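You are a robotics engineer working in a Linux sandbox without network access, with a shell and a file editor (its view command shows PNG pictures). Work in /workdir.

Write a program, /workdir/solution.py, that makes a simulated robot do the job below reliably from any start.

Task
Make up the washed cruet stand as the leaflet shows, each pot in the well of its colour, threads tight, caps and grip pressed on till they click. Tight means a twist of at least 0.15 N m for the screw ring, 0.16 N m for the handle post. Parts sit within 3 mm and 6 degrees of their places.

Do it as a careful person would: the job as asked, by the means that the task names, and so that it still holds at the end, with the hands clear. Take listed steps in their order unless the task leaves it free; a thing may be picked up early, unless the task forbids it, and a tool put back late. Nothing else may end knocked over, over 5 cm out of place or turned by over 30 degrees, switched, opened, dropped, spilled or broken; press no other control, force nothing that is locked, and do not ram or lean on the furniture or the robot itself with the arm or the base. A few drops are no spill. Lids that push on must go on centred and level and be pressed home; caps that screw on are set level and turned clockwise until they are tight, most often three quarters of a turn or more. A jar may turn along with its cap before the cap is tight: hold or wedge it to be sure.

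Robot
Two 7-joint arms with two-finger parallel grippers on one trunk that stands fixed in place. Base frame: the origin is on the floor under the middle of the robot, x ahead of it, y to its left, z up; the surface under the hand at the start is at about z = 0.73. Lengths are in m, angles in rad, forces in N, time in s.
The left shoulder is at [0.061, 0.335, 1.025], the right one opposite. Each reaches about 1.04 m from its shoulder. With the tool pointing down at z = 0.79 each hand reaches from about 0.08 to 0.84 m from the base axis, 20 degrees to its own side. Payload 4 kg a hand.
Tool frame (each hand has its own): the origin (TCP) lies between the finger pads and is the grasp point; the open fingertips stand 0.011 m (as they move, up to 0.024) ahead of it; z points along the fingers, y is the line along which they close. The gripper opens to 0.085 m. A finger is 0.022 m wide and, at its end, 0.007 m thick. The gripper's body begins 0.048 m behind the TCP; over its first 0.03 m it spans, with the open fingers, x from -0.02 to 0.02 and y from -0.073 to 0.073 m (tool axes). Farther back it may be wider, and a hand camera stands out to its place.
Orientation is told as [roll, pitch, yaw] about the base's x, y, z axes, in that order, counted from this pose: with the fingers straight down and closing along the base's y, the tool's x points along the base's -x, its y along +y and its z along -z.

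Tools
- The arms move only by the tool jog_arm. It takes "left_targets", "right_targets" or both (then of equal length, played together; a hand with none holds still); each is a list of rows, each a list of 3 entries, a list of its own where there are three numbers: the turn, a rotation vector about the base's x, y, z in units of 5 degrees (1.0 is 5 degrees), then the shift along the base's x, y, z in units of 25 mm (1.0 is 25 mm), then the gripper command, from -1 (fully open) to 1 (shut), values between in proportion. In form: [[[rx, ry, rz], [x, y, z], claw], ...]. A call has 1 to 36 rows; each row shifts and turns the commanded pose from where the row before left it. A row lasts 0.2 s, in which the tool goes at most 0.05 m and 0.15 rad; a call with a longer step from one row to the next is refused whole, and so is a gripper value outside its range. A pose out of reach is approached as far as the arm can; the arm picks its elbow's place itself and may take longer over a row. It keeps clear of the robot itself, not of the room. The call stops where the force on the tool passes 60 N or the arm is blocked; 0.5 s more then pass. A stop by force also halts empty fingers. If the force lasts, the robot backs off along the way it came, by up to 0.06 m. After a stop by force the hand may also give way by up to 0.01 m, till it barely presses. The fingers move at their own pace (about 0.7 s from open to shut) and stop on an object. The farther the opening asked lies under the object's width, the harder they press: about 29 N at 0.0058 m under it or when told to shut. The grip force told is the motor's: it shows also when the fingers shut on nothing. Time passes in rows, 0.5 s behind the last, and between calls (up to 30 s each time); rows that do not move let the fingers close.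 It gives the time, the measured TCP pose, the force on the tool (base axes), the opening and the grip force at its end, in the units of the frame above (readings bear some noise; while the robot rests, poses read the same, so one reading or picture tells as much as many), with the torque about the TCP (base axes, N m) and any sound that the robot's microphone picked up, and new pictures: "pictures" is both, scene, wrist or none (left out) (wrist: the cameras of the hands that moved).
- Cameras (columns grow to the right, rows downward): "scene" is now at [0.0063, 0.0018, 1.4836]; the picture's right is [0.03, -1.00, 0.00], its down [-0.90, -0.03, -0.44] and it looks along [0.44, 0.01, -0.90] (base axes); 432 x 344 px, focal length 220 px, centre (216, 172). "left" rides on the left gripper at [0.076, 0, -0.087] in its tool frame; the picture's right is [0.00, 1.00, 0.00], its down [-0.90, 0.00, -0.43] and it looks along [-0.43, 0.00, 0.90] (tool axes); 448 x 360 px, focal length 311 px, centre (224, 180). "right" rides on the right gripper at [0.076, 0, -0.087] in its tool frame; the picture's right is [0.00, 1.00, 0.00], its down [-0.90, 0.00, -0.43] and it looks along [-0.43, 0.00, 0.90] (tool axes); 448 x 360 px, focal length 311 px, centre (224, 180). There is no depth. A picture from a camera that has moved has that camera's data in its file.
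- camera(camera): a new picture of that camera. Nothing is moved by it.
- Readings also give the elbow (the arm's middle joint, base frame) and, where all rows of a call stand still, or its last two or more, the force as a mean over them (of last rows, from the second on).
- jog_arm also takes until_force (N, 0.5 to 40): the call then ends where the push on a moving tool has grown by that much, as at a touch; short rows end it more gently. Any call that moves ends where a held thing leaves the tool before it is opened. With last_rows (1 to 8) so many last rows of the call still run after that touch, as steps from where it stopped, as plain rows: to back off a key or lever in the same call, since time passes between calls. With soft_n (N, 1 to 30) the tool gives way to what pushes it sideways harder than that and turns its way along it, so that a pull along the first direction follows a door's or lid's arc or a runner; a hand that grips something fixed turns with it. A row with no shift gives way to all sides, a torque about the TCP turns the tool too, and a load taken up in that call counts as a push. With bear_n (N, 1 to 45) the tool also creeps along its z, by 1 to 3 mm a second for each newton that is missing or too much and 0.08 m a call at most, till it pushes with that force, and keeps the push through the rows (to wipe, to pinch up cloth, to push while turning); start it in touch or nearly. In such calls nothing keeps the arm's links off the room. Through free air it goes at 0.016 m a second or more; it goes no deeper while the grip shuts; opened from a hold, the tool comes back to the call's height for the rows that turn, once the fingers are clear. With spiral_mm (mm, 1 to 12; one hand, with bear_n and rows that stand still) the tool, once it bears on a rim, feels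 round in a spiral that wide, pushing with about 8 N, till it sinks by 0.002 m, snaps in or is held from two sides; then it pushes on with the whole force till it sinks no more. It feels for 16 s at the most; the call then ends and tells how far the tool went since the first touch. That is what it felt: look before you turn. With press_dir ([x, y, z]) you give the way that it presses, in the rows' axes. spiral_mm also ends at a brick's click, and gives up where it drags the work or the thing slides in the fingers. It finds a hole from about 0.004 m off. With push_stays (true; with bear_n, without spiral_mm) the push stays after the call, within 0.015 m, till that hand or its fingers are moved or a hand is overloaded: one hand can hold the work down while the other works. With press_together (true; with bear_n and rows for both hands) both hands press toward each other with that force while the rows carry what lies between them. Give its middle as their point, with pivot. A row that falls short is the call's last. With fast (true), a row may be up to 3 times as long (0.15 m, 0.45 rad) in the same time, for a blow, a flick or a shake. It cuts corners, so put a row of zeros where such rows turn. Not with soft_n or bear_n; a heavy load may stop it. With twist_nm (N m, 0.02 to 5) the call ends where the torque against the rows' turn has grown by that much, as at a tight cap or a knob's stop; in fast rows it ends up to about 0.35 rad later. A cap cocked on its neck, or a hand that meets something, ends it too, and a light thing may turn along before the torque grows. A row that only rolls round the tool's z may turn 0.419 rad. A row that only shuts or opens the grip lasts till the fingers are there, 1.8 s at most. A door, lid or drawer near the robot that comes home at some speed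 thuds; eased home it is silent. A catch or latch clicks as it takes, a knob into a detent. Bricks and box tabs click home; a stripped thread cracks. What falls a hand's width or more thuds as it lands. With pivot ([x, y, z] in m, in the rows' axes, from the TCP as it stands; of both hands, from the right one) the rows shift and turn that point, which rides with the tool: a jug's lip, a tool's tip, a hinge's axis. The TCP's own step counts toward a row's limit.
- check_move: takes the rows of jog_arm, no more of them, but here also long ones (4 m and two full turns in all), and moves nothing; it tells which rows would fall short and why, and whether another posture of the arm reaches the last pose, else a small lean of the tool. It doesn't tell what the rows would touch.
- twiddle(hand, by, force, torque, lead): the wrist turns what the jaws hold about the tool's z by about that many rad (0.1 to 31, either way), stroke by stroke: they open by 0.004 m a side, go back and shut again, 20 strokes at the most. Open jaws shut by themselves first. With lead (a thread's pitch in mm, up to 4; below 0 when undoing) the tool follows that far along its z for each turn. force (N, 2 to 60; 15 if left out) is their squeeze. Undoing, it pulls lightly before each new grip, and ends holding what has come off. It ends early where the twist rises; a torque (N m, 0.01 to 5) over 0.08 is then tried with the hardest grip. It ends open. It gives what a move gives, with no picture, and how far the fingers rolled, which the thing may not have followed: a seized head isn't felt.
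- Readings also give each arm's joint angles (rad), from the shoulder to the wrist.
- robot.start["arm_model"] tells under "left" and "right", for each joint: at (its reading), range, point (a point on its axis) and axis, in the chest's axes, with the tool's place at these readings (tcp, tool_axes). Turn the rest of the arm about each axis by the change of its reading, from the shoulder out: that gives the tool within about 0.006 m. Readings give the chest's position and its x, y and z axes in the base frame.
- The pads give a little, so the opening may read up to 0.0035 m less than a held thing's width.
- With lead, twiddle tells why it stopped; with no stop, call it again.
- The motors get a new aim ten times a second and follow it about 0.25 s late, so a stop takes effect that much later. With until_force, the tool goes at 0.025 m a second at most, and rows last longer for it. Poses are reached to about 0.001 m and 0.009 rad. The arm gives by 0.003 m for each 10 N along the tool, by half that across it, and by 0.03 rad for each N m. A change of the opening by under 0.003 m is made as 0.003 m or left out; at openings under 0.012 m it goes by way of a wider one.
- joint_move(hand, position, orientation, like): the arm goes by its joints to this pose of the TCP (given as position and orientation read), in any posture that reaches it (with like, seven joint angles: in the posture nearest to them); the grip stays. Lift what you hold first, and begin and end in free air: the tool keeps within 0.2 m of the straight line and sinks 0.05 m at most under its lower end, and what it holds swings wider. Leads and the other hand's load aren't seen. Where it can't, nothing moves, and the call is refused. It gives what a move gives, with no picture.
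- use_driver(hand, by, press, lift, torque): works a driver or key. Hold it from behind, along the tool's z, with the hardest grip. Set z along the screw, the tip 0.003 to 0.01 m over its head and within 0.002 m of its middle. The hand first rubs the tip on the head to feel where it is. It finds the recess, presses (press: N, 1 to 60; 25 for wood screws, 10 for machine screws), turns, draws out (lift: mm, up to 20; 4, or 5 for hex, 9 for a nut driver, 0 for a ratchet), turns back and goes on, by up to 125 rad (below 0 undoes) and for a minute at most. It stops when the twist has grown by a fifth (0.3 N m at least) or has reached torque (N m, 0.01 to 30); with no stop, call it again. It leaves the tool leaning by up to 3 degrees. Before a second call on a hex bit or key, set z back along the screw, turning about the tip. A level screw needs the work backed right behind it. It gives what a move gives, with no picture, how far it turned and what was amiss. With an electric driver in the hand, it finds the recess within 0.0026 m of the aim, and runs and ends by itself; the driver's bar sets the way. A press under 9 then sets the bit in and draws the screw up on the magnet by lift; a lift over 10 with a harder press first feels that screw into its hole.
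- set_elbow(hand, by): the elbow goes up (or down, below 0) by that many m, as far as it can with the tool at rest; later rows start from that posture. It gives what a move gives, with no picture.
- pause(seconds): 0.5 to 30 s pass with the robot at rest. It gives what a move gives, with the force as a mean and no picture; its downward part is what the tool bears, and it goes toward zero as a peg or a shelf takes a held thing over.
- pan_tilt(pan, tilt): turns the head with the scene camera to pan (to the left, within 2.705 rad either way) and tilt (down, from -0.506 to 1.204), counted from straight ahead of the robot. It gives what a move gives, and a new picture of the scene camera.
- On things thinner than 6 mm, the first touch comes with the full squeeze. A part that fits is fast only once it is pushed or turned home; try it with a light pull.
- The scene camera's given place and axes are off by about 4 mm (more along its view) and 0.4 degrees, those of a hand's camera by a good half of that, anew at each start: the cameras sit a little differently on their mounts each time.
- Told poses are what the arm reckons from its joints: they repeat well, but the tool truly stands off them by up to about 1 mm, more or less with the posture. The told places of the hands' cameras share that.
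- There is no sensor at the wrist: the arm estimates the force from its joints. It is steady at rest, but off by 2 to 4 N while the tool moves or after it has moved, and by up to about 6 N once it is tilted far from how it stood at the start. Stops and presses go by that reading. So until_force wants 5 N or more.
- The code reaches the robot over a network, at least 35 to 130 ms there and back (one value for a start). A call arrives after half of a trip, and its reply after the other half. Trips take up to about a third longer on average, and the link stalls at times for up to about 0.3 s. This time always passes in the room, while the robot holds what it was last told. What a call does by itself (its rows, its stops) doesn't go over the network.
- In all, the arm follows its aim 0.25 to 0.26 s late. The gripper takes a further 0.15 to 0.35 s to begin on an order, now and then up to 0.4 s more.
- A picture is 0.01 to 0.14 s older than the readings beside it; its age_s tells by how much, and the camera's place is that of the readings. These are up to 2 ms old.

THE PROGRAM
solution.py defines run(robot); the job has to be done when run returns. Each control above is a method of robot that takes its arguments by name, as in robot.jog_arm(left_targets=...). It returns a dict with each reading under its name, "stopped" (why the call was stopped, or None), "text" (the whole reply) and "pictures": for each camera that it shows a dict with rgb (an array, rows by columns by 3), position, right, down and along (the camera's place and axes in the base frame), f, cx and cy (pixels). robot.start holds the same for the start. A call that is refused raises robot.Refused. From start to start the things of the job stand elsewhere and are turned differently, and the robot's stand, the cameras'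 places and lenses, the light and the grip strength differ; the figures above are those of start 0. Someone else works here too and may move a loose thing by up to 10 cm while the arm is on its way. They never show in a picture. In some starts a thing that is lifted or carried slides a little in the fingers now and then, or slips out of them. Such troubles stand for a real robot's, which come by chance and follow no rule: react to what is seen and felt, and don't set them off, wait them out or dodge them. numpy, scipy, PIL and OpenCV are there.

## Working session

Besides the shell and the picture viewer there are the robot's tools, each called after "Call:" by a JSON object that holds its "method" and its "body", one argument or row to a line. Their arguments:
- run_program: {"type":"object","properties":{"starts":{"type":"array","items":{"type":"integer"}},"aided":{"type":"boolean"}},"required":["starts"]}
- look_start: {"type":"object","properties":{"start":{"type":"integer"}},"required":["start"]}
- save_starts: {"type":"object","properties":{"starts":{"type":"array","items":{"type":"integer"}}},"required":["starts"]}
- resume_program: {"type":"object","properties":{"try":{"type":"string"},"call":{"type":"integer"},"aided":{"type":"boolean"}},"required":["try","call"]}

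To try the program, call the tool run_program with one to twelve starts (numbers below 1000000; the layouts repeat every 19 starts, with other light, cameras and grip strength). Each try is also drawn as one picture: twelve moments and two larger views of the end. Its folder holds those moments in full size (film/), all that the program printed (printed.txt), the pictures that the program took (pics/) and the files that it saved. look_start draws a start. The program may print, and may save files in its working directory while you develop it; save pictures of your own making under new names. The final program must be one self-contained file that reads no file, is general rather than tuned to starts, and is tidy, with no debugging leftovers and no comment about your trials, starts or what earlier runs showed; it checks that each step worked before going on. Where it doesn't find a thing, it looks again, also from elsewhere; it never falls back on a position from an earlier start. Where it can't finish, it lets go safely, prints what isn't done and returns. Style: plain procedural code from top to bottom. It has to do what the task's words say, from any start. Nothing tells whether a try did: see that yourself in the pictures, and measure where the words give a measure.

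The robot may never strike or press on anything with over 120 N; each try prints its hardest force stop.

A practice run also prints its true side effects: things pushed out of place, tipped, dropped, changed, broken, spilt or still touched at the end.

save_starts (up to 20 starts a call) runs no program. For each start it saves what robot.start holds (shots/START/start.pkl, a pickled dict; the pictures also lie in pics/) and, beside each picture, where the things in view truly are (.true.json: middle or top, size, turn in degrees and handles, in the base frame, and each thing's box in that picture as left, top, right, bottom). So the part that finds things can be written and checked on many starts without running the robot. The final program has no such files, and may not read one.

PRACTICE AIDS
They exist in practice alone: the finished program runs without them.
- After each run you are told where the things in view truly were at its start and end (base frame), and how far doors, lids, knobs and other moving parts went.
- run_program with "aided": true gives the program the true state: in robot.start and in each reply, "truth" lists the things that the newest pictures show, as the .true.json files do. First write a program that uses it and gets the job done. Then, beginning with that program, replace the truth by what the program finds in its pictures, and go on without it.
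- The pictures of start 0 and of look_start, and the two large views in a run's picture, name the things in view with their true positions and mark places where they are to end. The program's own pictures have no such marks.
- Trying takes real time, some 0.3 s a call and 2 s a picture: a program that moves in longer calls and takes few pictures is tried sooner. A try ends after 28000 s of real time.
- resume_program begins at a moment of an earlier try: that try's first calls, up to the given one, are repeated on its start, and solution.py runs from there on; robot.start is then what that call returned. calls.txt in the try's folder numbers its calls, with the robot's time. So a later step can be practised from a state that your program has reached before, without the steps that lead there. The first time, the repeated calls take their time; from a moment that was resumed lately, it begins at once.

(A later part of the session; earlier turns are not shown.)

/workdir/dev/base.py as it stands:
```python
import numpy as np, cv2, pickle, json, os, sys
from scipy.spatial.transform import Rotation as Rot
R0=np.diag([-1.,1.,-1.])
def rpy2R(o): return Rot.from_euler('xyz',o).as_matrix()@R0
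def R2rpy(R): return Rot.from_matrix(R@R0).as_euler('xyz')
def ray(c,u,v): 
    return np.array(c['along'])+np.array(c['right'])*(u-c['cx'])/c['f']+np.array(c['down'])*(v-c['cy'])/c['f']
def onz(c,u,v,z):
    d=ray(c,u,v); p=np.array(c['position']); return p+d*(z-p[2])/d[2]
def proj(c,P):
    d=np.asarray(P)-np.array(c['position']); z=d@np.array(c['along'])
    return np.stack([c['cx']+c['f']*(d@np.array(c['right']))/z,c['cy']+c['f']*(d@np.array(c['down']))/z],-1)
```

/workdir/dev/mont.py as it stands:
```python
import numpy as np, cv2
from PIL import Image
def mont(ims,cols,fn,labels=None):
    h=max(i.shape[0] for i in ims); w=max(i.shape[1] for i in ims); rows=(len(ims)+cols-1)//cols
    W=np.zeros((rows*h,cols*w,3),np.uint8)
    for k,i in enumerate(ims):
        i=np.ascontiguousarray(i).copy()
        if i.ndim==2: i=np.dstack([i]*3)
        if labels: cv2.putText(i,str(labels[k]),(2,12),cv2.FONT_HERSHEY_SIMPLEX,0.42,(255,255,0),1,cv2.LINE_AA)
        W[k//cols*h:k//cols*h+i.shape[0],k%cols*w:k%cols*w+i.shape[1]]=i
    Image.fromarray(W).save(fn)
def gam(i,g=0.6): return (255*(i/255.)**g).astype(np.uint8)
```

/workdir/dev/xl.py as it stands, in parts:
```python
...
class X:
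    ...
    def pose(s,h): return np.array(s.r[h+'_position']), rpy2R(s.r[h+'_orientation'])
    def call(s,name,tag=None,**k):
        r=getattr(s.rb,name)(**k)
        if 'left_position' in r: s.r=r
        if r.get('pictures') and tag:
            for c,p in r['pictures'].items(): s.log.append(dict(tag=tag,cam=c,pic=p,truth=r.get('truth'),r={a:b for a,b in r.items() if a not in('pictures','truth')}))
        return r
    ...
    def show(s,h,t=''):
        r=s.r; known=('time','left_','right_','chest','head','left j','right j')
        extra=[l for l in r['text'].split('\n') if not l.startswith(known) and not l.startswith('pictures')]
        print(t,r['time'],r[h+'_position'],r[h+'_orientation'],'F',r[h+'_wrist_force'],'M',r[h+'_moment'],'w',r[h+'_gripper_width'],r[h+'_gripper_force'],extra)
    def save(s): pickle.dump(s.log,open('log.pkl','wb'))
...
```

View /workdir/view/a.png

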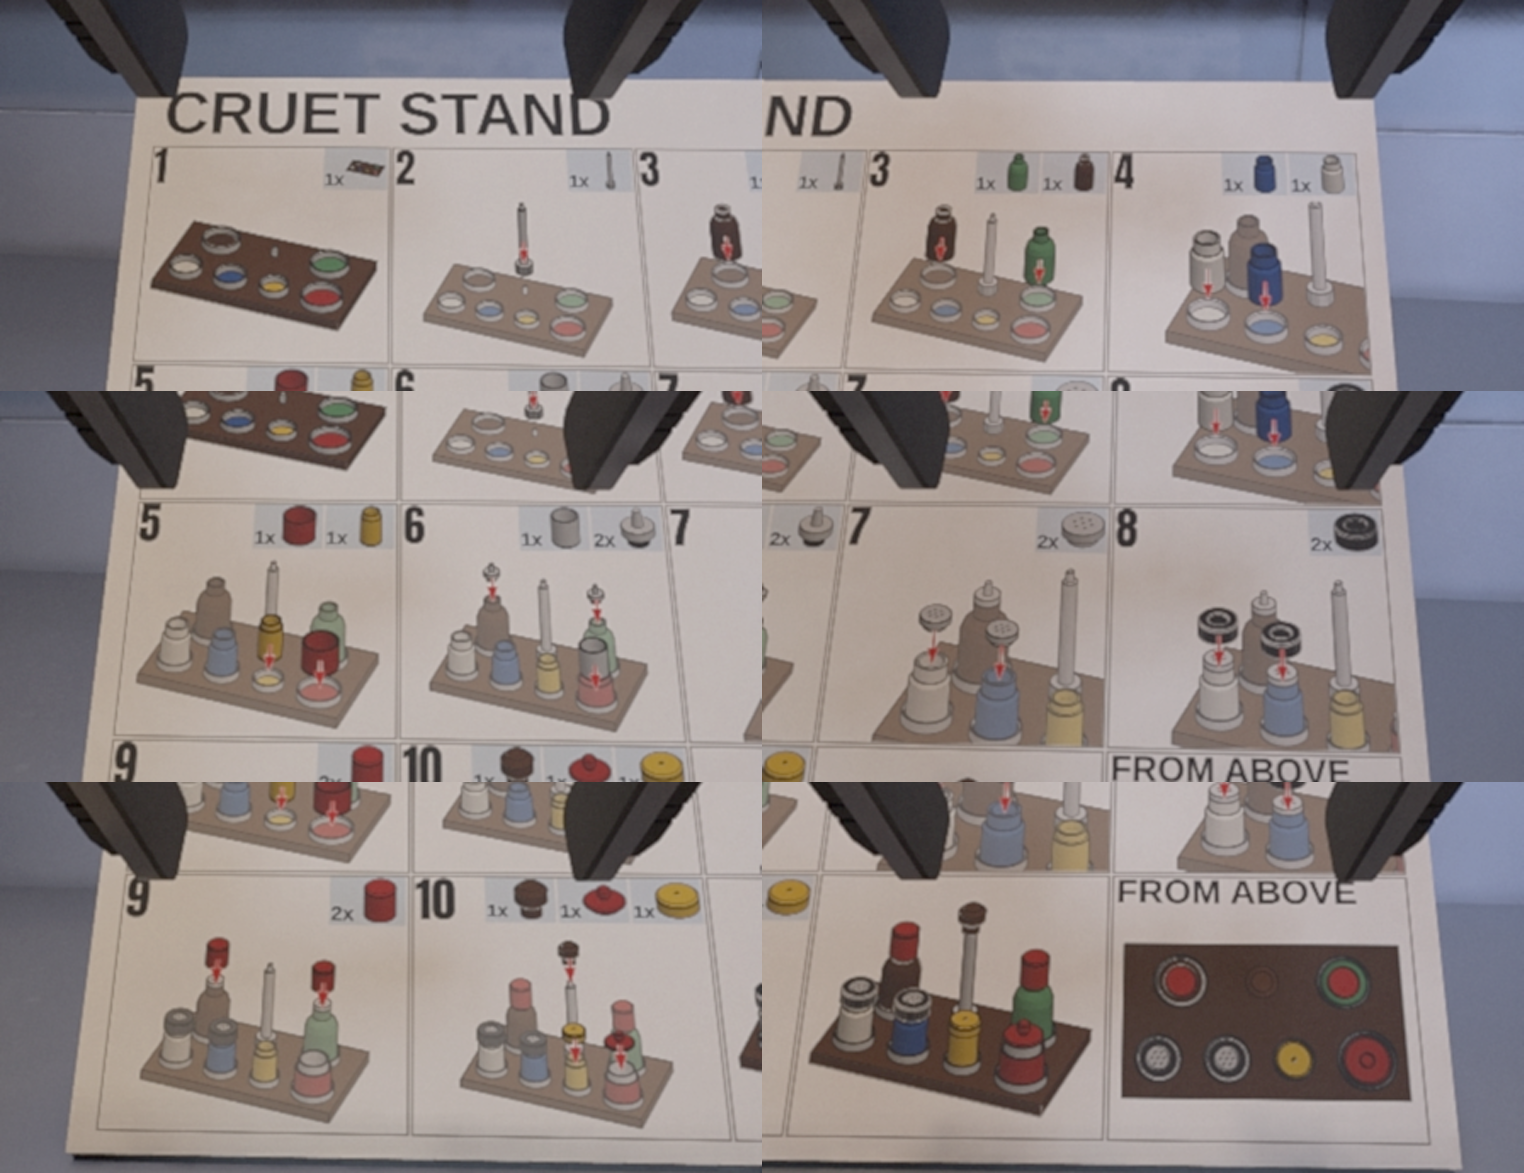

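View /workdir/view/b.png

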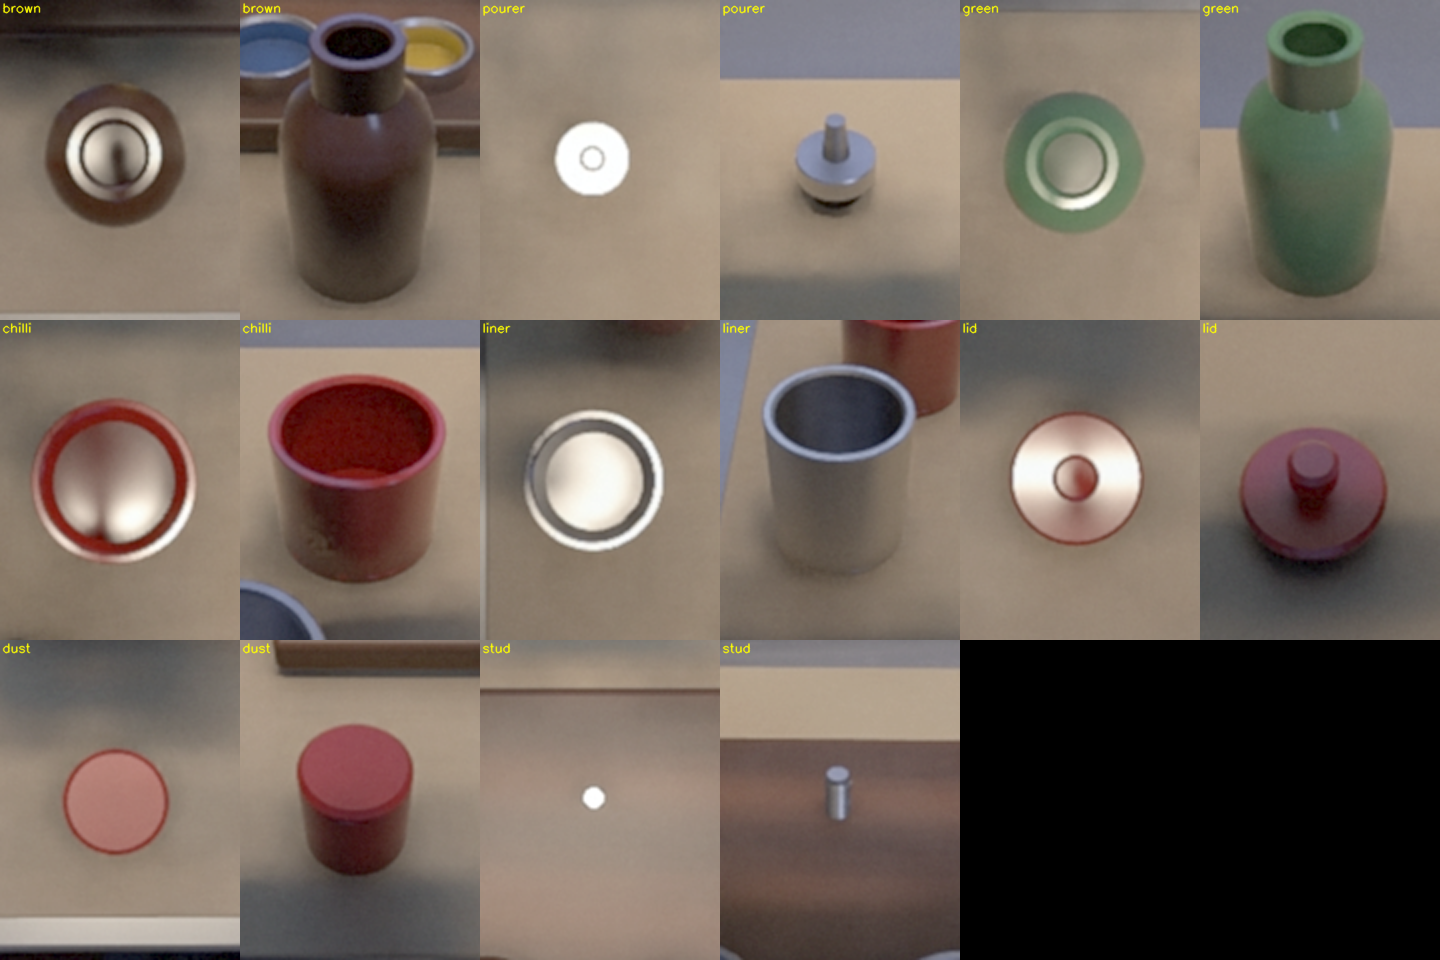

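View /workdir/view/c.png

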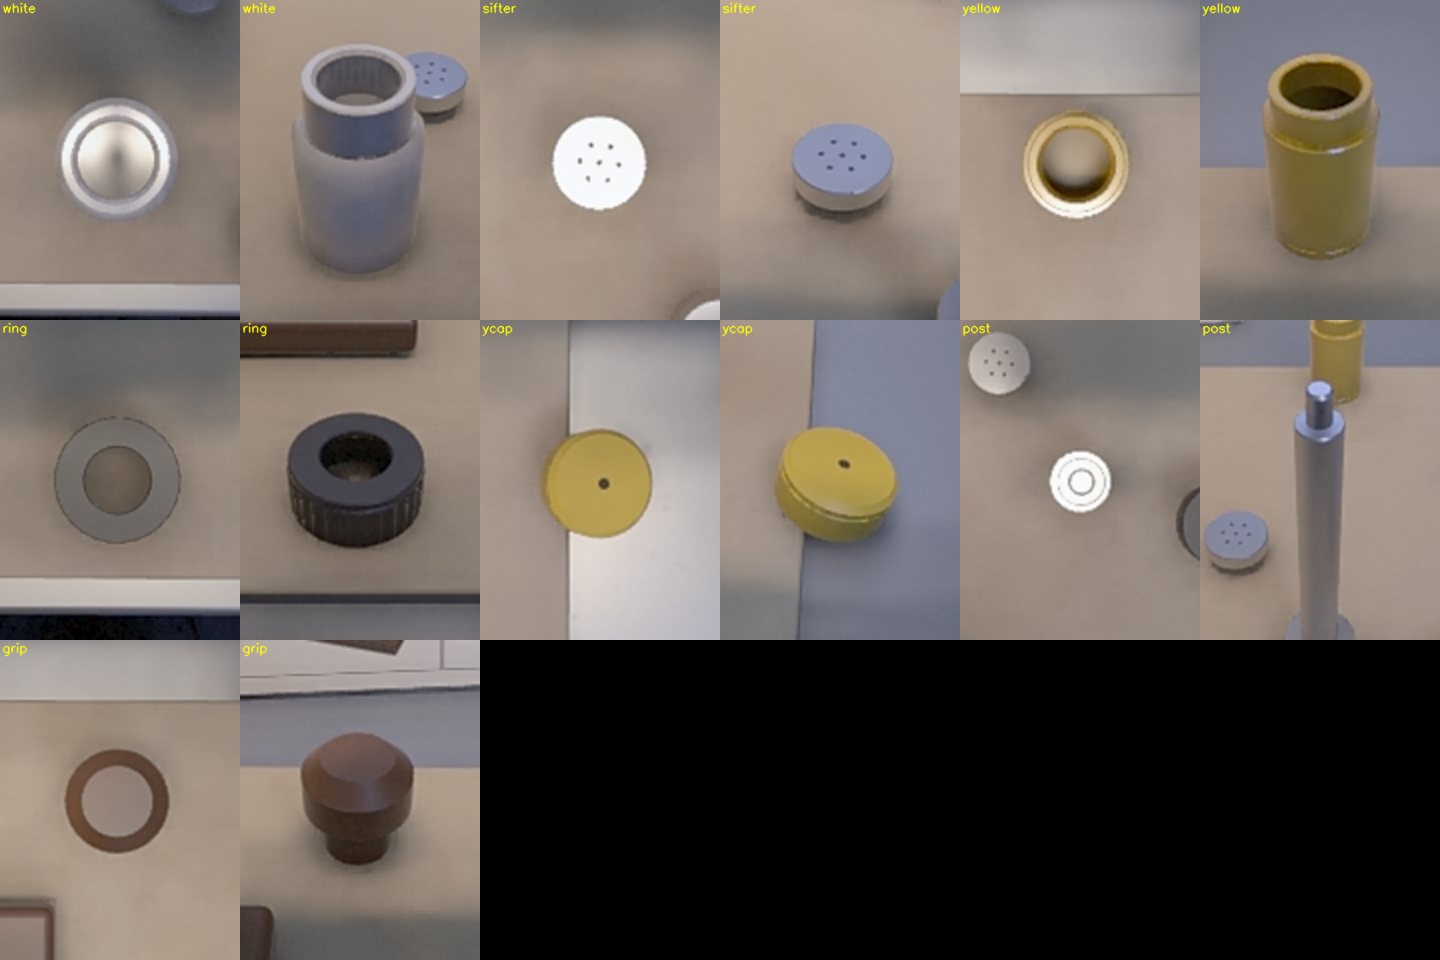

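```bash
cd /workdir; cat >> dev/xl.py <<'E'
def go2(x,pl,ol,pr,orr,tag=None,step=0.045):
    rows={}; n=1; dd={}
    for h,p,o in (('left',pl,ol),('right',pr,orr)):
        p0,Ra=x.pose(h); w=Rot.from_matrix(rpy2R(o)@Ra.T).as_rotvec(); d=np.array(p)-p0; dd[h]=(w,d)
        n=int(max(n,np.ceil(np.linalg.norm(d)/step),np.ceil(np.linalg.norm(w)/0.13)))
    for h,(w,d) in dd.items(): rows[h+'_targets']=[[list(w/n/np.radians(5)),list(d/n/0.025),x.g[h]]]*n
    return x.call('jog_arm',tag,pictures='wrist' if tag else 'none',**rows)
E
cat > solution.py <<'E'
import sys; sys.path.insert(0,'/workdir/dev')
from xl import *
def run(robot):
    x=X(robot); th={}
    def add(r):
        for t in r.get('truth',[]): th[(t['name'],round(t['centre'][0]*100),round(t['centre'][1]*100))]=t
    add(robot.start)
    go2(x,[0.40,0.62,1.08],[0,0,0],[0.40,-0.62,1.08],[0,0,0]); x.show('left'); x.show('right')
    add(x.call('pan_tilt','scene',pan=0.0,tilt=1.0))
    add(x.call('pan_tilt',None,pan=2.0,tilt=0.0))
    P=np.array([t['centre'] for t in th.values()]); bx=P[:,0].min()+0.165; by=(P[:,1].min()+P[:,1].max())/2
    for i,(dx,dy) in enumerate([(-0.21,0.18),(-0.21,0),(-0.21,-0.18),(-0.01,-0.18),(-0.01,0),(-0.01,0.18)]):
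        add(go2(x,[bx+dx,by+0.27+dy,1.015],[0,-0.15,0],[bx+dx,by-0.27+dy,1.015],[0,-0.15,0],'survey')); x.show('left',(bx+dx,by+0.27+dy)); x.show('right')
    x.save(); json.dump(list(th.values()),open('truth.json','w'))
    print('\n'*3000+'.')
E
```

```text
(no output)
```

Call:
{"method": "run_program", "body": {
  "starts": [0,1,2,3,4,5,6,7,8,9,10,11],
  "aided": true
}}

```text
start 0: the program ran to its end; ended at 21 s after 9 calls; force stops 0; side effects: none; picture: runs/005_start0/film.png
truly, at the start (base frame, m): cruet tray middle [0.47, -0.01, 0.755], turned -90.0 degrees; brown cruet middle [0.326, 0.097, 0.783], turned -77.0 degrees; pourer middle [0.51, 0.257, 0.754], turned -16.0 degrees; green cruet middle [0.368, 0.298, 0.783], turned -173.0 degrees; pourer middle [0.427, 0.436, 0.754], turned 38.0 degrees; white shaker middle [0.667, -0.353, 0.75], turned 86.0 degrees; sifter middle [0.347, -0.209, 0.745], turned -110.0 degrees; blue shaker middle [0.301, -0.309, 0.771], turned -134.0 degrees; sifter middle [0.632, -0.412, 0.742], turned -39.0 degrees; red chilli pot middle [0.514, 0.44, 0.76], turned 0.0 degrees; steel liner middle [0.539, 0.197, 0.764], turned 94.0 degrees; red lid middle [0.349, 0.461, 0.749], turned -16.0 degrees; yellow toothpick pot middle [0.366, -0.312, 0.768], turned -85.0 degrees; dust cap middle [0.598, 0.395, 0.757], turned 85.0 degrees; dust cap middle [0.283, 0.398, 0.757], turned -118.0 degrees; screw ring middle [0.283, -0.231, 0.748], turned 131.0 degrees
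truly, at the end (base frame, m): cruet tray middle [0.47, -0.01, 0.755], turned -90.0 degrees; pourer middle [0.51, 0.257, 0.754], turned -16.0 degrees; green cruet middle [0.368, 0.298, 0.783], turned -173.0 degrees; pourer middle [0.427, 0.436, 0.754], turned 38.0 degrees; white shaker middle [0.667, -0.353, 0.75], turned 86.0 degrees; sifter middle [0.632, -0.412, 0.742], turned -39.0 degrees; red chilli pot middle [0.514, 0.44, 0.76], turned 0.0 degrees; steel liner middle [0.539, 0.197, 0.764], turned 94.0 degrees; red lid middle [0.349, 0.461, 0.749], turned -16.0 degrees; yellow toothpick pot middle [0.366, -0.312, 0.768], turned -85.0 degrees; dust cap middle [0.598, 0.395, 0.757], turned 85.0 degrees; screw ring middle [0.474, -0.444, 0.748], turned 18.0 degrees; handle post middle [0.4, -0.38, 0.811], turned -90.0 degrees; beige prep board middle [0.45, -0.01, 0.734], turned -90.0 degrees














































































































































































































































































































































































































































































































































































































































































































































































































































































































































































































































































































































































































































































































































































































































































































































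



















































































































































































































































































































































































































































































































































































































































































































































































































































































































































































































































.

start 1: the program ran to its end; ended at 24 s after 9 calls; force stops 0; side effects: none; picture: runs/005_start1/film.png
truly, at the start (base frame, m): cruet tray middle [0.624, -0.025, 0.755], turned -75.0 degrees; brown cruet middle [0.502, 0.272, 0.783], turned 67.0 degrees; pourer middle [0.609, 0.237, 0.754], turned 95.0 degrees; green cruet middle [0.671, 0.231, 0.783], turned 119.0 degrees; pourer middle [0.395, 0.252, 0.754], turned -178.0 degrees; white shaker middle [0.425, -0.125, 0.771], turned -114.0 degrees; sifter middle [0.382, -0.239, 0.745], turned 167.0 degrees; blue shaker middle [0.391, -0.368, 0.771], turned -162.0 degrees; sifter middle [0.481, -0.24, 0.745], turned 12.0 degrees; red chilli pot middle [0.722, 0.393, 0.76], turned -171.0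 degrees; steel liner middle [0.674, 0.306, 0.764], turned 113.0 degrees; red lid middle [0.495, 0.445, 0.752], turned 33.0 degrees; yellow toothpick pot middle [0.635, -0.464, 0.768], turned -39.0 degrees; dust cap middle [0.615, 0.437, 0.757], turned -90.0 degrees; dust cap middle [0.416, 0.081, 0.757], turned 43.0 degrees; screw ring middle [0.649, -0.29, 0.748], turned 51.0 degrees
truly, at the end (base frame, m): cruet tray middle [0.624, -0.025, 0.755], turned -75.0 degrees; brown cruet middle [0.502, 0.272, 0.783], turned 67.0 degrees; pourer middle [0.609, 0.237, 0.754], turned 95.0 degrees; green cruet middle [0.671, 0.231, 0.783], turned 119.0 degrees; sifter middle [0.481, -0.24, 0.745], turned 12.0 degrees; red chilli pot middle [0.722, 0.393, 0.76], turned -171.0 degrees; steel liner middle [0.674, 0.306, 0.764], turned 113.0 degrees; red lid middle [0.495, 0.445, 0.752], turned 33.0 degrees; dust cap middle [0.615, 0.437, 0.757], turned -90.0 degrees; screw ring middle [0.649, -0.29, 0.748], turned 51.0 degrees; wooden grip middle [0.583, -0.369, 0.756], turned -116.0 degrees; beige prep board middle [0.55, -0.01, 0.734], turned -90.0 degrees; cruet leaflet middle [0.879, 0.098, 0.863], turned -97.0 degrees





































































































































































































































































































































































































































































































































































































































































































































































































































































































































































































































































































































































































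




























































































































































































































































































































































































































































































































































































































































































































































































































































































































































































































































































































































































































































































































































































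.

start 2: the program ran to its end; ended at 22 s after 9 calls; force stops 0; side effects: none; picture: runs/005_start2/film.png
truly, at the start (base frame, m): cruet tray middle [0.479, -0.069, 0.755], turned -95.0 degrees; brown cruet middle [0.578, 0.203, 0.783], turned -14.0 degrees; pourer middle [0.569, 0.134, 0.754], turned 143.0 degrees; green cruet middle [0.47, 0.397, 0.783], turned -85.0 degrees; pourer middle [0.482, 0.34, 0.754], turned -78.0 degrees; white shaker middle [0.5, -0.444, 0.771], turned -113.0 degrees; sifter middle [0.386, -0.516, 0.745], turned -34.0 degrees; blue shaker middle [0.602, -0.467, 0.771], turned -19.0 degrees; sifter middle [0.622, -0.287, 0.745], turned -4.0 degrees; red chilli pot middle [0.569, 0.356, 0.76], turned -84.0 degrees; steel liner middle [0.317, 0.388, 0.764], turned 74.0 degrees; red lid middle [0.351, 0.289, 0.752], turned 143.0 degrees; yellow toothpick pot middle [0.612, -0.112, 0.768], turned 36.0 degrees; dust cap middle [0.519, 0.132, 0.757], turned -174.0 degrees; dust cap middle [0.293, 0.138, 0.757], turned 105.0 degrees; screw ring middle [0.327, -0.123, 0.748], turned -131.0 degrees
truly, at the end (base frame, m): cruet tray middle [0.479, -0.069, 0.755], turned -95.0 degrees; brown cruet middle [0.578, 0.203, 0.783], turned -14.0 degrees; pourer middle [0.569, 0.134, 0.754], turned 143.0 degrees; green cruet middle [0.47, 0.397, 0.783], turned -85.0 degrees; pourer middle [0.482, 0.34, 0.754], turned -78.0 degrees; white shaker middle [0.5, -0.444, 0.771], turned -113.0 degrees; blue shaker middle [0.602, -0.467, 0.771], turned -19.0 degrees; sifter middle [0.622, -0.287, 0.745], turned -4.0 degrees; red chilli pot middle [0.569, 0.356, 0.76], turned -84.0 degrees; yellow toothpick pot middle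 [0.612, -0.112, 0.768], turned 36.0 degrees; dust cap middle [0.519, 0.132, 0.757], turned -174.0 degrees; screw ring middle [0.468, -0.361, 0.748], turned 40.0 degrees; handle post middle [0.4, -0.43, 0.811], turned -90.0 degrees; beige prep board middle [0.45, -0.06, 0.734], turned -90.0 degrees; cruet leaflet middle [0.777, -0.05, 0.863], turned -96.0 degrees


















































































































































































































































































































































































































































































































































































































































































































































































































































































































































































































































































































































































































































































































































































































































































































































































































































































































































































































































































































































































































































































































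















































































































































































































































































































































































































































































.

start 3: the program ran to its end; ended at 28 s after 9 calls; force stops 0; side effects: none; picture: runs/005_start3/film.png
truly, at the start (base frame, m): cruet tray middle [0.47, -0.06, 0.755], turned -90.0 degrees; brown cruet middle [0.381, 0.21, 0.783], turned 35.0 degrees; pourer middle [0.291, 0.276, 0.754], turned 29.0 degrees; green cruet middle [0.43, 0.467, 0.753], turned 1.0 degrees; pourer middle [0.293, 0.048, 0.754], turned -18.0 degrees; white shaker middle [0.603, -0.174, 0.771], turned -60.0 degrees; sifter middle [0.62, -0.424, 0.745], turned -57.0 degrees; blue shaker middle [0.462, -0.268, 0.771], turned 103.0 degrees; sifter middle [0.335, -0.109, 0.745], turned 24.0 degrees; red chilli pot middle [0.538, 0.305, 0.76], turned -48.0 degrees; steel liner middle [0.461, 0.248, 0.764], turned 179.0 degrees; red lid middle [0.361, 0.41, 0.749], turned 136.0 degrees; yellow toothpick pot middle [0.556, -0.567, 0.747], turned 6.0 degrees; dust cap middle [0.357, 0.314, 0.757], turned 43.0 degrees; dust cap middle [0.284, 0.165, 0.757], turned 81.0 degrees; screw ring middle [0.5, -0.405, 0.748], turned -110.0 degrees
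truly, at the end (base frame, m): cruet tray middle [0.47, -0.06, 0.755], turned -90.0 degrees; brown cruet middle [0.381, 0.21, 0.783], turned 35.0 degrees; green cruet middle [0.43, 0.467, 0.753], turned 1.0 degrees; white shaker middle [0.603, -0.174, 0.771], turned -60.0 degrees; sifter middle [0.62, -0.424, 0.745], turned -57.0 degrees; blue shaker middle [0.462, -0.268, 0.771], turned 103.0 degrees; red chilli pot middle [0.538, 0.305, 0.76], turned -48.0 degrees; steel liner middle [0.461, 0.248, 0.764], turned 179.0 degrees; red lid middle [0.361, 0.41, 0.749], turned 136.0 degrees; dust cap middle [0.357, 0.314, 0.757], turned 43.0 degrees; screw ring middle [0.5, -0.405, 0.748], turned -110.0 degrees; screw ring middle [0.356, -0.36, 0.748], turned 144.0 degrees; handle post middle [0.4, -0.43, 0.811], turned -90.0 degrees; wooden grip middle [0.616, -0.294, 0.756], turned 138.0 degrees; beige prep board middle [0.45, -0.06, 0.734], turned -90.0 degrees; cruet leaflet middle [0.783, -0.124, 0.863], turned -99.0 degrees










































































































































































































































































































































































































































































































































































































































































































































































































































































































































































































































































































































































































































































































































































































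























































































































































































































































































































































































































































































































































































































































































































































































































































































































































































































































































































































































.

start 4: the program ran to its end; ended at 22 s after 9 calls; force stops 0; side effects: none; picture: runs/005_start4/film.png
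truly, at the start (base frame, m): cruet tray middle [0.437, 0.164, 0.755], turned 94.0 degrees; brown cruet middle [0.484, 0.571, 0.783], turned -9.0 degrees; green cruet middle [0.504, 0.479, 0.783], turned -119.0 degrees; pourer middle [0.571, 0.283, 0.754], turned 129.0 degrees; white shaker middle [0.624, -0.249, 0.75], turned 86.0 degrees; sifter middle [0.434, -0.028, 0.745], turned 82.0 degrees; blue shaker middle [0.327, -0.082, 0.771], turned -165.0 degrees; sifter middle [0.296, -0.274, 0.745], turned -135.0 degrees; red chilli pot middle [0.43, 0.373, 0.76], turned 129.0 degrees; steel liner middle [0.279, 0.299, 0.764], turned 159.0 degrees; red lid middle [0.268, 0.516, 0.752], turned 25.0 degrees; yellow toothpick pot middle [0.539, -0.358, 0.747], turned 180.0 degrees; dust cap middle [0.281, 0.227, 0.757], turned 28.0 degrees; dust cap middle [0.358, 0.589, 0.757], turned 67.0 degrees; screw ring middle [0.263, 0.138, 0.748], turned 155.0 degrees; screw ring middle [0.42, -0.193, 0.748], turned -147.0 degrees
truly, at the end (base frame, m): cruet tray middle [0.437, 0.164, 0.755], turned 94.0 degrees; brown cruet middle [0.484, 0.571, 0.783], turned -9.0 degrees; pourer middle [0.429, 0.495, 0.754], turned 7.0 degrees; green cruet middle [0.504, 0.479, 0.783], turned -119.0 degrees; pourer middle [0.571, 0.283, 0.754], turned 129.0 degrees; white shaker middle [0.624, -0.249, 0.75], turned 86.0 degrees; sifter middle [0.434, -0.028, 0.745], turned 82.0 degrees; red chilli pot middle [0.43, 0.373, 0.76], turned 129.0 degrees; yellow toothpick pot middle [0.539, -0.358, 0.747], turned 180.0 degrees; screw ring middle [0.42, -0.193, 0.748], turned -147.0 degrees; yellow cap middle [0.581, -0.151, 0.744], turned 167.0 degrees; handle post middle [0.35,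 -0.23, 0.811], turned -90.0 degrees; wooden grip middle [0.511, -0.24, 0.756], turned -14.0 degrees; beige prep board middle [0.4, 0.14, 0.734], turned -90.0 degrees; cruet leaflet middle [0.734, 0.151, 0.863], turned -87.0 degrees























































































































































































































































































































































































































































































































































































































































































































































































































































































































































































































































































































































































































































































































































































































































































































































































































































































































































































































































































































































































































































































































































































































































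










































































































































































































































































































































.

start 5: the program ran to its end; ended at 21 s after 9 calls; force stops 0; side effects: none; picture: runs/005_start5/film.png
truly, at the start (base frame, m): cruet tray middle [0.557, 0.078, 0.755], turned -25.0 degrees; brown cruet middle [0.515, 0.267, 0.783], turned -3.0 degrees; pourer middle [0.599, 0.449, 0.754], turned 41.0 degrees; green cruet middle [0.687, 0.33, 0.783], turned -115.0 degrees; pourer middle [0.377, 0.441, 0.754], turned 167.0 degrees; white shaker middle [0.59, -0.153, 0.771], turned -177.0 degrees; sifter middle [0.733, -0.389, 0.742], turned -160.0 degrees; blue shaker middle [0.501, -0.411, 0.771], turned -61.0 degrees; sifter middle [0.598, -0.429, 0.741], turned -166.0 degrees; red chilli pot middle [0.679, 0.463, 0.76], turned -80.0 degrees; steel liner middle [0.539, 0.476, 0.764], turned 68.0 degrees; red lid middle [0.529, 0.361, 0.752], turned 85.0 degrees; yellow toothpick pot middle [0.66, -0.106, 0.768], turned -20.0 degrees; dust cap middle [0.433, 0.286, 0.757], turned -48.0 degrees; dust cap middle [0.44, 0.378, 0.757], turned 117.0 degrees; screw ring middle [0.409, -0.363, 0.748], turned -12.0 degrees
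truly, at the end (base frame, m): cruet tray middle [0.557, 0.078, 0.755], turned -25.0 degrees; brown cruet middle [0.515, 0.267, 0.783], turned -3.0 degrees; pourer middle [0.599, 0.449, 0.754], turned 41.0 degrees; green cruet middle [0.687, 0.33, 0.783], turned -115.0 degrees; white shaker middle [0.59, -0.153, 0.771], turned -177.0 degrees; sifter middle [0.733, -0.389, 0.742], turned -160.0 degrees; red chilli pot middle [0.679, 0.463, 0.76], turned -80.0 degrees; steel liner middle [0.539, 0.476, 0.764], turned 68.0 degrees; red lid middle [0.529, 0.361, 0.752], turned 85.0 degrees; yellow toothpick pot middle [0.66, -0.106, 0.768], turned -20.0 degrees; screw ring middle [0.647, -0.237, 0.748], turned -178.0 degrees; wooden grip middle [0.706, -0.192, 0.756], turned -24.0 degrees; beige prep board middle [0.55, 0.04, 0.734], turned -90.0 degrees; cruet leaflet middle [0.873, 0.067, 0.863], turned -89.0 degrees



























































































































































































































































































































































































































































































































































































































































































































































































































































































































































































































































































































































































































































































































































































































































































































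






































































































































































































































































































































































































































































































































































































































































































































































































































































































































































































































































.

start 6: the program ran to its end; ended at 22 s after 9 calls; force stops 0; side effects: none; picture: runs/005_start6/film.png
truly, at the start (base frame, m): cruet tray middle [0.47, 0.04, 0.755], turned -90.0 degrees; brown cruet middle [0.416, 0.486, 0.783], turned -169.0 degrees; pourer middle [0.453, 0.387, 0.754], turned 120.0 degrees; green cruet middle [0.692, 0.389, 0.753], turned 87.0 degrees; pourer middle [0.589, 0.091, 0.754], turned -149.0 degrees; white shaker middle [0.615, -0.139, 0.771], turned 81.0 degrees; sifter middle [0.483, -0.426, 0.742], turned -174.0 degrees; blue shaker middle [0.623, -0.226, 0.771], turned 176.0 degrees; sifter middle [0.534, -0.406, 0.745], turned 121.0 degrees; red chilli pot middle [0.562, 0.498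, 0.76], turned -173.0 degrees; steel liner middle [0.351, 0.322, 0.764], turned -40.0 degrees; red lid middle [0.415, 0.255, 0.752], turned -2.0 degrees; yellow toothpick pot middle [0.596, -0.016, 0.768], turned -2.0 degrees; dust cap middle [0.309, 0.089, 0.757], turned -149.0 degrees; dust cap middle [0.286, 0.281, 0.757], turned 107.0 degrees; screw ring middle [0.53, -0.259, 0.748], turned 111.0 degrees
truly, at the end (base frame, m): cruet tray middle [0.47, 0.04, 0.755], turned -90.0 degrees; brown cruet middle [0.416, 0.486, 0.783], turned -169.0 degrees; pourer middle [0.453, 0.387, 0.754], turned 120.0 degrees; green cruet middle [0.692, 0.389, 0.753], turned 87.0 degrees; pourer middle [0.589, 0.091, 0.754], turned -149.0 degrees; white shaker middle [0.615, -0.139, 0.771], turned 81.0 degrees; sifter middle [0.483, -0.426, 0.742], turned -174.0 degrees; blue shaker middle [0.623, -0.226, 0.771], turned 176.0 degrees; sifter middle [0.534, -0.406, 0.745], turned 121.0 degrees; red chilli pot middle [0.562, 0.498, 0.76], turned -173.0 degrees; red lid middle [0.415, 0.255, 0.752], turned -2.0 degrees; yellow toothpick pot middle [0.596, -0.016, 0.768], turned -2.0 degrees; screw ring middle [0.53, -0.259, 0.748], turned 111.0 degrees; screw ring middle [0.405, -0.179, 0.748], turned 26.0 degrees; yellow cap middle [0.585, -0.33, 0.745], turned 5.0 degrees; handle post middle [0.4, -0.33, 0.811], turned -90.0 degrees


















































































































































































































































































































































































































































































































































































































































































































































































































































































































































































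















































































































































































































































































































































































































































































































































































































































































































































































































































































































































































































































































































































































































































































































































































































































































































































































































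.

start 7: the program ran to its end; ended at 25 s after 9 calls; force stops 0; side effects: none; picture: runs/005_start7/film.png
truly, at the start (base frame, m): cruet tray middle [0.42, 0.09, 0.755], turned -90.0 degrees; brown cruet middle [0.291, 0.088, 0.783], turned 159.0 degrees; pourer middle [0.511, 0.32, 0.754], turned 77.0 degrees; green cruet middle [0.51, 0.39, 0.783], turned -90.0 degrees; pourer middle [0.306, 0.441, 0.754], turned -34.0 degrees; white shaker middle [0.275, -0.133, 0.771], turned -109.0 degrees; sifter middle [0.41, -0.24, 0.745], turned 145.0 degrees; blue shaker middle [0.245, -0.201, 0.771], turned 111.0 degrees; sifter middle [0.346, -0.162, 0.745], turned 167.0 degrees; red chilli pot middle [0.464, 0.481, 0.76], turned 116.0 degrees; steel liner middle [0.381, 0.507, 0.764], turned -13.0 degrees; red lid middle [0.289, 0.315, 0.752], turned 1.0 degrees; yellow toothpick pot middle [0.547, -0.292, 0.768], turned 178.0 degrees; dust cap middle [0.269, 0.202, 0.757], turned -133.0 degrees; dust cap middle [0.232, 0.524, 0.757], turned -92.0 degrees; screw ring middle [0.261, -0.03, 0.748], turned -139.0 degrees
truly, at the end (base frame, m): cruet tray middle [0.42, 0.09, 0.755], turned -90.0 degrees; pourer middle [0.511, 0.32, 0.754], turned 77.0 degrees; green cruet middle [0.51, 0.39, 0.783], turned -90.0 degrees; sifter middle [0.41, -0.24, 0.745], turned 145.0 degrees; sifter middle [0.346, -0.162, 0.745], turned 167.0 degrees; red chilli pot middle [0.464, 0.481, 0.76], turned 116.0 degrees; steel liner middle [0.381, 0.507, 0.764], turned -13.0 degrees; yellow toothpick pot middle [0.547, -0.292, 0.768], turned 178.0 degrees; wooden grip middle [0.537, -0.077, 0.756], turned 142.0 degrees; beige prep board middle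 [0.4, 0.09, 0.734], turned -90.0 degrees; cruet leaflet middle [0.719, -0.005, 0.863], turned -85.0 degrees



















































































































































































































































































































































































































































































































































































































































































































































































































































































































































































































































































































































































































































































































































































































































































































































































































































































































































































































































































































































































































































































































































































































































































































































































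














































































































































































































.

start 8: the program ran to its end; ended at 22 s after 9 calls; force stops 0; side effects: none; picture: runs/005_start8/film.png
truly, at the start (base frame, m): cruet tray middle [0.42, -0.01, 0.755], turned -90.0 degrees; brown cruet middle [0.315, 0.272, 0.783], turned 72.0 degrees; pourer middle [0.522, 0.399, 0.754], turned -87.0 degrees; green cruet middle [0.559, 0.313, 0.783], turned 70.0 degrees; pourer middle [0.57, 0.413, 0.754], turned 76.0 degrees; white shaker middle [0.57, -0.344, 0.771], turned 82.0 degrees; sifter middle [0.55, -0.097, 0.745], turned -11.0 degrees; blue shaker middle [0.555, -0.469, 0.771], turned -163.0 degrees; sifter middle [0.324, -0.302, 0.745], turned -122.0 degrees; red chilli pot middle [0.446, 0.365, 0.76], turned -1.0 degrees; steel liner middle [0.407, 0.252, 0.764], turned 81.0 degrees; red lid middle [0.337, 0.187, 0.752], turned -112.0 degrees; yellow toothpick pot middle [0.368, -0.466, 0.768], turned -106.0 degrees; dust cap middle [0.392, 0.449, 0.757], turned -107.0 degrees; dust cap middle [0.353, 0.395, 0.757], turned 98.0 degrees; screw ring middle [0.55, -0.277, 0.748], turned -87.0 degrees
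truly, at the end (base frame, m): cruet tray middle [0.42, -0.01, 0.755], turned -90.0 degrees; pourer middle [0.522, 0.399, 0.754], turned -87.0 degrees; green cruet middle [0.559, 0.313, 0.783], turned 70.0 degrees; pourer middle [0.57, 0.413, 0.754], turned 76.0 degrees; white shaker middle [0.57, -0.344, 0.771], turned 82.0 degrees; sifter middle [0.55, -0.097, 0.745], turned -11.0 degrees; blue shaker middle [0.555, -0.469, 0.771], turned -163.0 degrees; red chilli pot middle [0.446, 0.365, 0.76], turned -1.0 degrees; steel liner middle [0.407, 0.252, 0.764], turned 81.0 degrees; screw ring middle [0.55, -0.277, 0.748], turned -87.0 degrees; wooden grip middle [0.493, -0.437, 0.756], turned 84.0 degrees; beige prep board middle [0.4, -0.01, 0.734], turned -90.0 degrees; cruet leaflet middle [0.718, -0.015, 0.863], turned -87.0 degrees











































































































































































































































































































































































































































































































































































































































































































































































































































































































































































































































































































































































































































































































































































































































































































































































































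






















































































































































































































































































































































































































































































































































































































































































































































































































































































































































































.

start 9: the program ran to its end; ended at 23 s after 9 calls; force stops 0; side effects: none; picture: runs/005_start9/film.png
truly, at the start (base frame, m): cruet tray middle [0.295, 0.096, 0.755], turned -89.0 degrees; brown cruet middle [0.465, 0.498, 0.783], turned -7.0 degrees; pourer middle [0.548, -0.055, 0.754], turned 0.0 degrees; green cruet middle [0.456, 0.417, 0.783], turned 87.0 degrees; pourer middle [0.562, 0.062, 0.754], turned -107.0 degrees; white shaker middle [0.547, -0.118, 0.771], turned -19.0 degrees; sifter middle [0.418, -0.316, 0.745], turned -105.0 degrees; blue shaker middle [0.39, -0.157, 0.771], turned 6.0 degrees; sifter middle [0.239, -0.104, 0.745], turned -1.0 degrees; red chilli pot middle [0.589, 0.398, 0.757], turned 161.0 degrees; steel liner middle [0.251, 0.511, 0.762], turned 53.0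 degrees; red lid middle [0.33, 0.51, 0.749], turned -117.0 degrees; yellow toothpick pot middle [0.318, -0.173, 0.768], turned -4.0 degrees; dust cap middle [0.547, 0.488, 0.757], turned 158.0 degrees; dust cap middle [0.32, 0.305, 0.757], turned 8.0 degrees; screw ring middle [0.374, -0.413, 0.748], turned 108.0 degrees
truly, at the end (base frame, m): cruet tray middle [0.295, 0.096, 0.755], turned -89.0 degrees; brown cruet middle [0.465, 0.498, 0.783], turned -7.0 degrees; pourer middle [0.548, -0.055, 0.754], turned 0.0 degrees; green cruet middle [0.456, 0.417, 0.783], turned 87.0 degrees; pourer middle [0.562, 0.062, 0.754], turned -107.0 degrees; white shaker middle [0.547, -0.118, 0.771], turned -19.0 degrees; sifter middle [0.418, -0.316, 0.745], turned -105.0 degrees; blue shaker middle [0.39, -0.157, 0.771], turned 6.0 degrees; red chilli pot middle [0.589, 0.398, 0.757], turned 161.0 degrees; red lid middle [0.33, 0.51, 0.749], turned -117.0 degrees; yellow toothpick pot middle [0.318, -0.173, 0.768], turned -4.0 degrees; dust cap middle [0.547, 0.488, 0.757], turned 158.0 degrees; dust cap middle [0.32, 0.305, 0.757], turned 8.0 degrees; screw ring middle [0.374, -0.413, 0.748], turned 108.0 degrees; screw ring middle [0.324, -0.273, 0.748], turned -166.0 degrees; yellow cap middle [0.311, -0.378, 0.745], turned -179.0 degrees










































































































































































































































































































































































































































































































































































































































































































































































































































































































































































































































































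























































































































































































































































































































































































































































































































































































































































































































































































































































































































































































































































































































































































































































































































































































































































































































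.

start 10: the program ran to its end; ended at 23 s after 9 calls; force stops 0; side effects: none; picture: runs/005_start10/film.png
truly, at the start (base frame, m): cruet tray middle [0.52, -0.01, 0.755], turned -90.0 degrees; brown cruet middle [0.435, 0.193, 0.783], turned -144.0 degrees; pourer middle [0.671, 0.372, 0.754], turned 96.0 degrees; green cruet middle [0.637, 0.233, 0.783], turned -87.0 degrees; pourer middle [0.483, 0.311, 0.754], turned -70.0 degrees; white shaker middle [0.439, -0.201, 0.771], turned -84.0 degrees; sifter middle [0.372, -0.081, 0.745], turned -140.0 degrees; blue shaker middle [0.343, -0.15, 0.771], turned -26.0 degrees; sifter middle [0.526, -0.419, 0.745], turned -50.0 degrees; red chilli pot middle [0.563, 0.393, 0.76], turned 141.0 degrees; steel liner middle [0.379, 0.119, 0.764], turned 78.0 degrees; red lid middle [0.438, 0.398, 0.752], turned -70.0 degrees; yellow toothpick pot middle [0.469, -0.459, 0.768], turned -112.0 degrees; dust cap middle [0.365, 0.239, 0.757], turned 88.0 degrees; dust cap middle [0.535, 0.212, 0.757], turned 77.0 degrees; screw ring middle [0.385, -0.421, 0.748], turned -81.0 degrees
truly, at the end (base frame, m): cruet tray middle [0.52, -0.01, 0.755], turned -90.0 degrees; brown cruet middle [0.435, 0.193, 0.783], turned -144.0 degrees; pourer middle [0.671, 0.372, 0.754], turned 96.0 degrees; green cruet middle [0.637, 0.233, 0.783], turned -87.0 degrees; pourer middle [0.483, 0.311, 0.754], turned -70.0 degrees; white shaker middle [0.439, -0.201, 0.771], turned -84.0 degrees; sifter middle [0.526, -0.419, 0.745], turned -50.0 degrees; red chilli pot middle [0.563, 0.393, 0.76], turned 141.0 degrees; red lid middle [0.438, 0.398, 0.752], turned -70.0 degrees; yellow toothpick pot middle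 [0.469, -0.459, 0.768], turned -112.0 degrees; dust cap middle [0.535, 0.212, 0.757], turned 77.0 degrees; screw ring middle [0.645, -0.356, 0.748], turned 31.0 degrees; yellow cap middle [0.655, -0.468, 0.745], turned -54.0 degrees; handle post middle [0.45, -0.38, 0.811], turned -90.0 degrees; beige prep board middle [0.5, -0.01, 0.734], turned -90.0 degrees; cruet leaflet middle [0.809, -0.125, 0.863], turned -84.0 degrees

















































































































































































































































































































































































































































































































































































































































































































































































































































































































































































































































































































































































































































































































































































































































































































































































































































































































































































































































































































































































































































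
















































































































































































































































































































































































































































































































































.

start 11: the program ran to its end; ended at 22 s after 9 calls; force stops 0; side effects: none; picture: runs/005_start11/film.png
truly, at the start (base frame, m): cruet tray middle [0.62, -0.01, 0.755], turned -90.0 degrees; brown cruet middle [0.475, 0.05, 0.783], turned 53.0 degrees; green cruet middle [0.631, 0.522, 0.753], turned 179.0 degrees; pourer middle [0.457, 0.491, 0.741], turned 175.0 degrees; white shaker middle [0.69, -0.455, 0.771], turned 128.0 degrees; sifter middle [0.677, -0.265, 0.745], turned -172.0 degrees; blue shaker middle [0.458, -0.106, 0.771], turned 48.0 degrees; sifter middle [0.635, -0.361, 0.745], turned 21.0 degrees; red chilli pot middle [0.734, 0.403, 0.76], turned 151.0 degrees; steel liner middle [0.741, 0.217, 0.764], turned 76.0 degrees; red lid middle [0.691, 0.305, 0.752], turned 39.0 degrees; yellow toothpick pot middle [0.766, -0.084, 0.768], turned -137.0 degrees; dust cap middle [0.575, 0.216, 0.757], turned 37.0 degrees; dust cap middle [0.756, 0.083, 0.757], turned -78.0 degrees; screw ring middle [0.479, -0.24, 0.748], turned 116.0 degrees; screw ring middle [0.619, -0.479, 0.745], turned 171.0 degrees
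truly, at the end (base frame, m): cruet tray middle [0.62, -0.01, 0.755], turned -90.0 degrees; pourer middle [0.772, 0.32, 0.754], turned 80.0 degrees; green cruet middle [0.631, 0.522, 0.753], turned 179.0 degrees; sifter middle [0.677, -0.265, 0.745], turned -172.0 degrees; red chilli pot middle [0.734, 0.403, 0.76], turned 151.0 degrees; steel liner middle [0.741, 0.217, 0.764], turned 76.0 degrees; red lid middle [0.691, 0.305, 0.752], turned 39.0 degrees; yellow toothpick pot middle [0.766, -0.084, 0.768], turned -137.0 degrees; dust cap middle [0.756, 0.083, 0.757], turned -78.0 degrees; wooden grip middle [0.737, -0.199, 0.756], turned -29.0 degrees; beige prep board middle [0.6, -0.01, 0.734], turned -90.0 degrees; cruet leaflet middle [0.924, -0.1, 0.863], turned -85.0 degrees

































































































































































































































































































































































































































































































































































































































































































































































































































































































































































































































































































































































































































































































































































































































































































































































































































































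
































































































































































































































































































































































































































































































































































































































































































































































































































































































































.
```

```bash
cd /workdir; ls -l --time-style=full-iso runs/*/truth.json | cut -c40-
```

```text
6 09:55:41.570483367 +0000 runs/005_start0/truth.json
6 09:56:15.397552940 +0000 runs/005_start1/truth.json
6 09:55:43.226708573 +0000 runs/005_start10/truth.json
6 09:56:12.334385549 +0000 runs/005_start11/truth.json
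6 09:56:10.922251728 +0000 runs/005_start2/truth.json
6 09:56:18.268452867 +0000 runs/005_start3/truth.json
6 09:56:50.562674292 +0000 runs/005_start4/truth.json
6 09:56:42.550963688 +0000 runs/005_start5/truth.json
6 09:56:44.889745892 +0000 runs/005_start6/truth.json
6 09:56:46.250115560 +0000 runs/005_start7/truth.json
6 09:55:41.723272090 +0000 runs/005_start8/truth.json
6 09:55:44.471271967 +0000 runs/005_start9/truth.json
```

```bash
cd /workdir; python3 - <<'E'
s=open('solution.py').read()
s=s.replace("    print('\\n'*3000+'.')\n","").replace("    x=X(robot); th={}","    sys.stdout=open('out.txt','w'); x=X(robot); th={}")
s+="    sys.stdout.flush()\n"
open('solution.py','w').write(s); open('dev/survey_collect.py','w').write(s)
E
```

```text
(no output)
```

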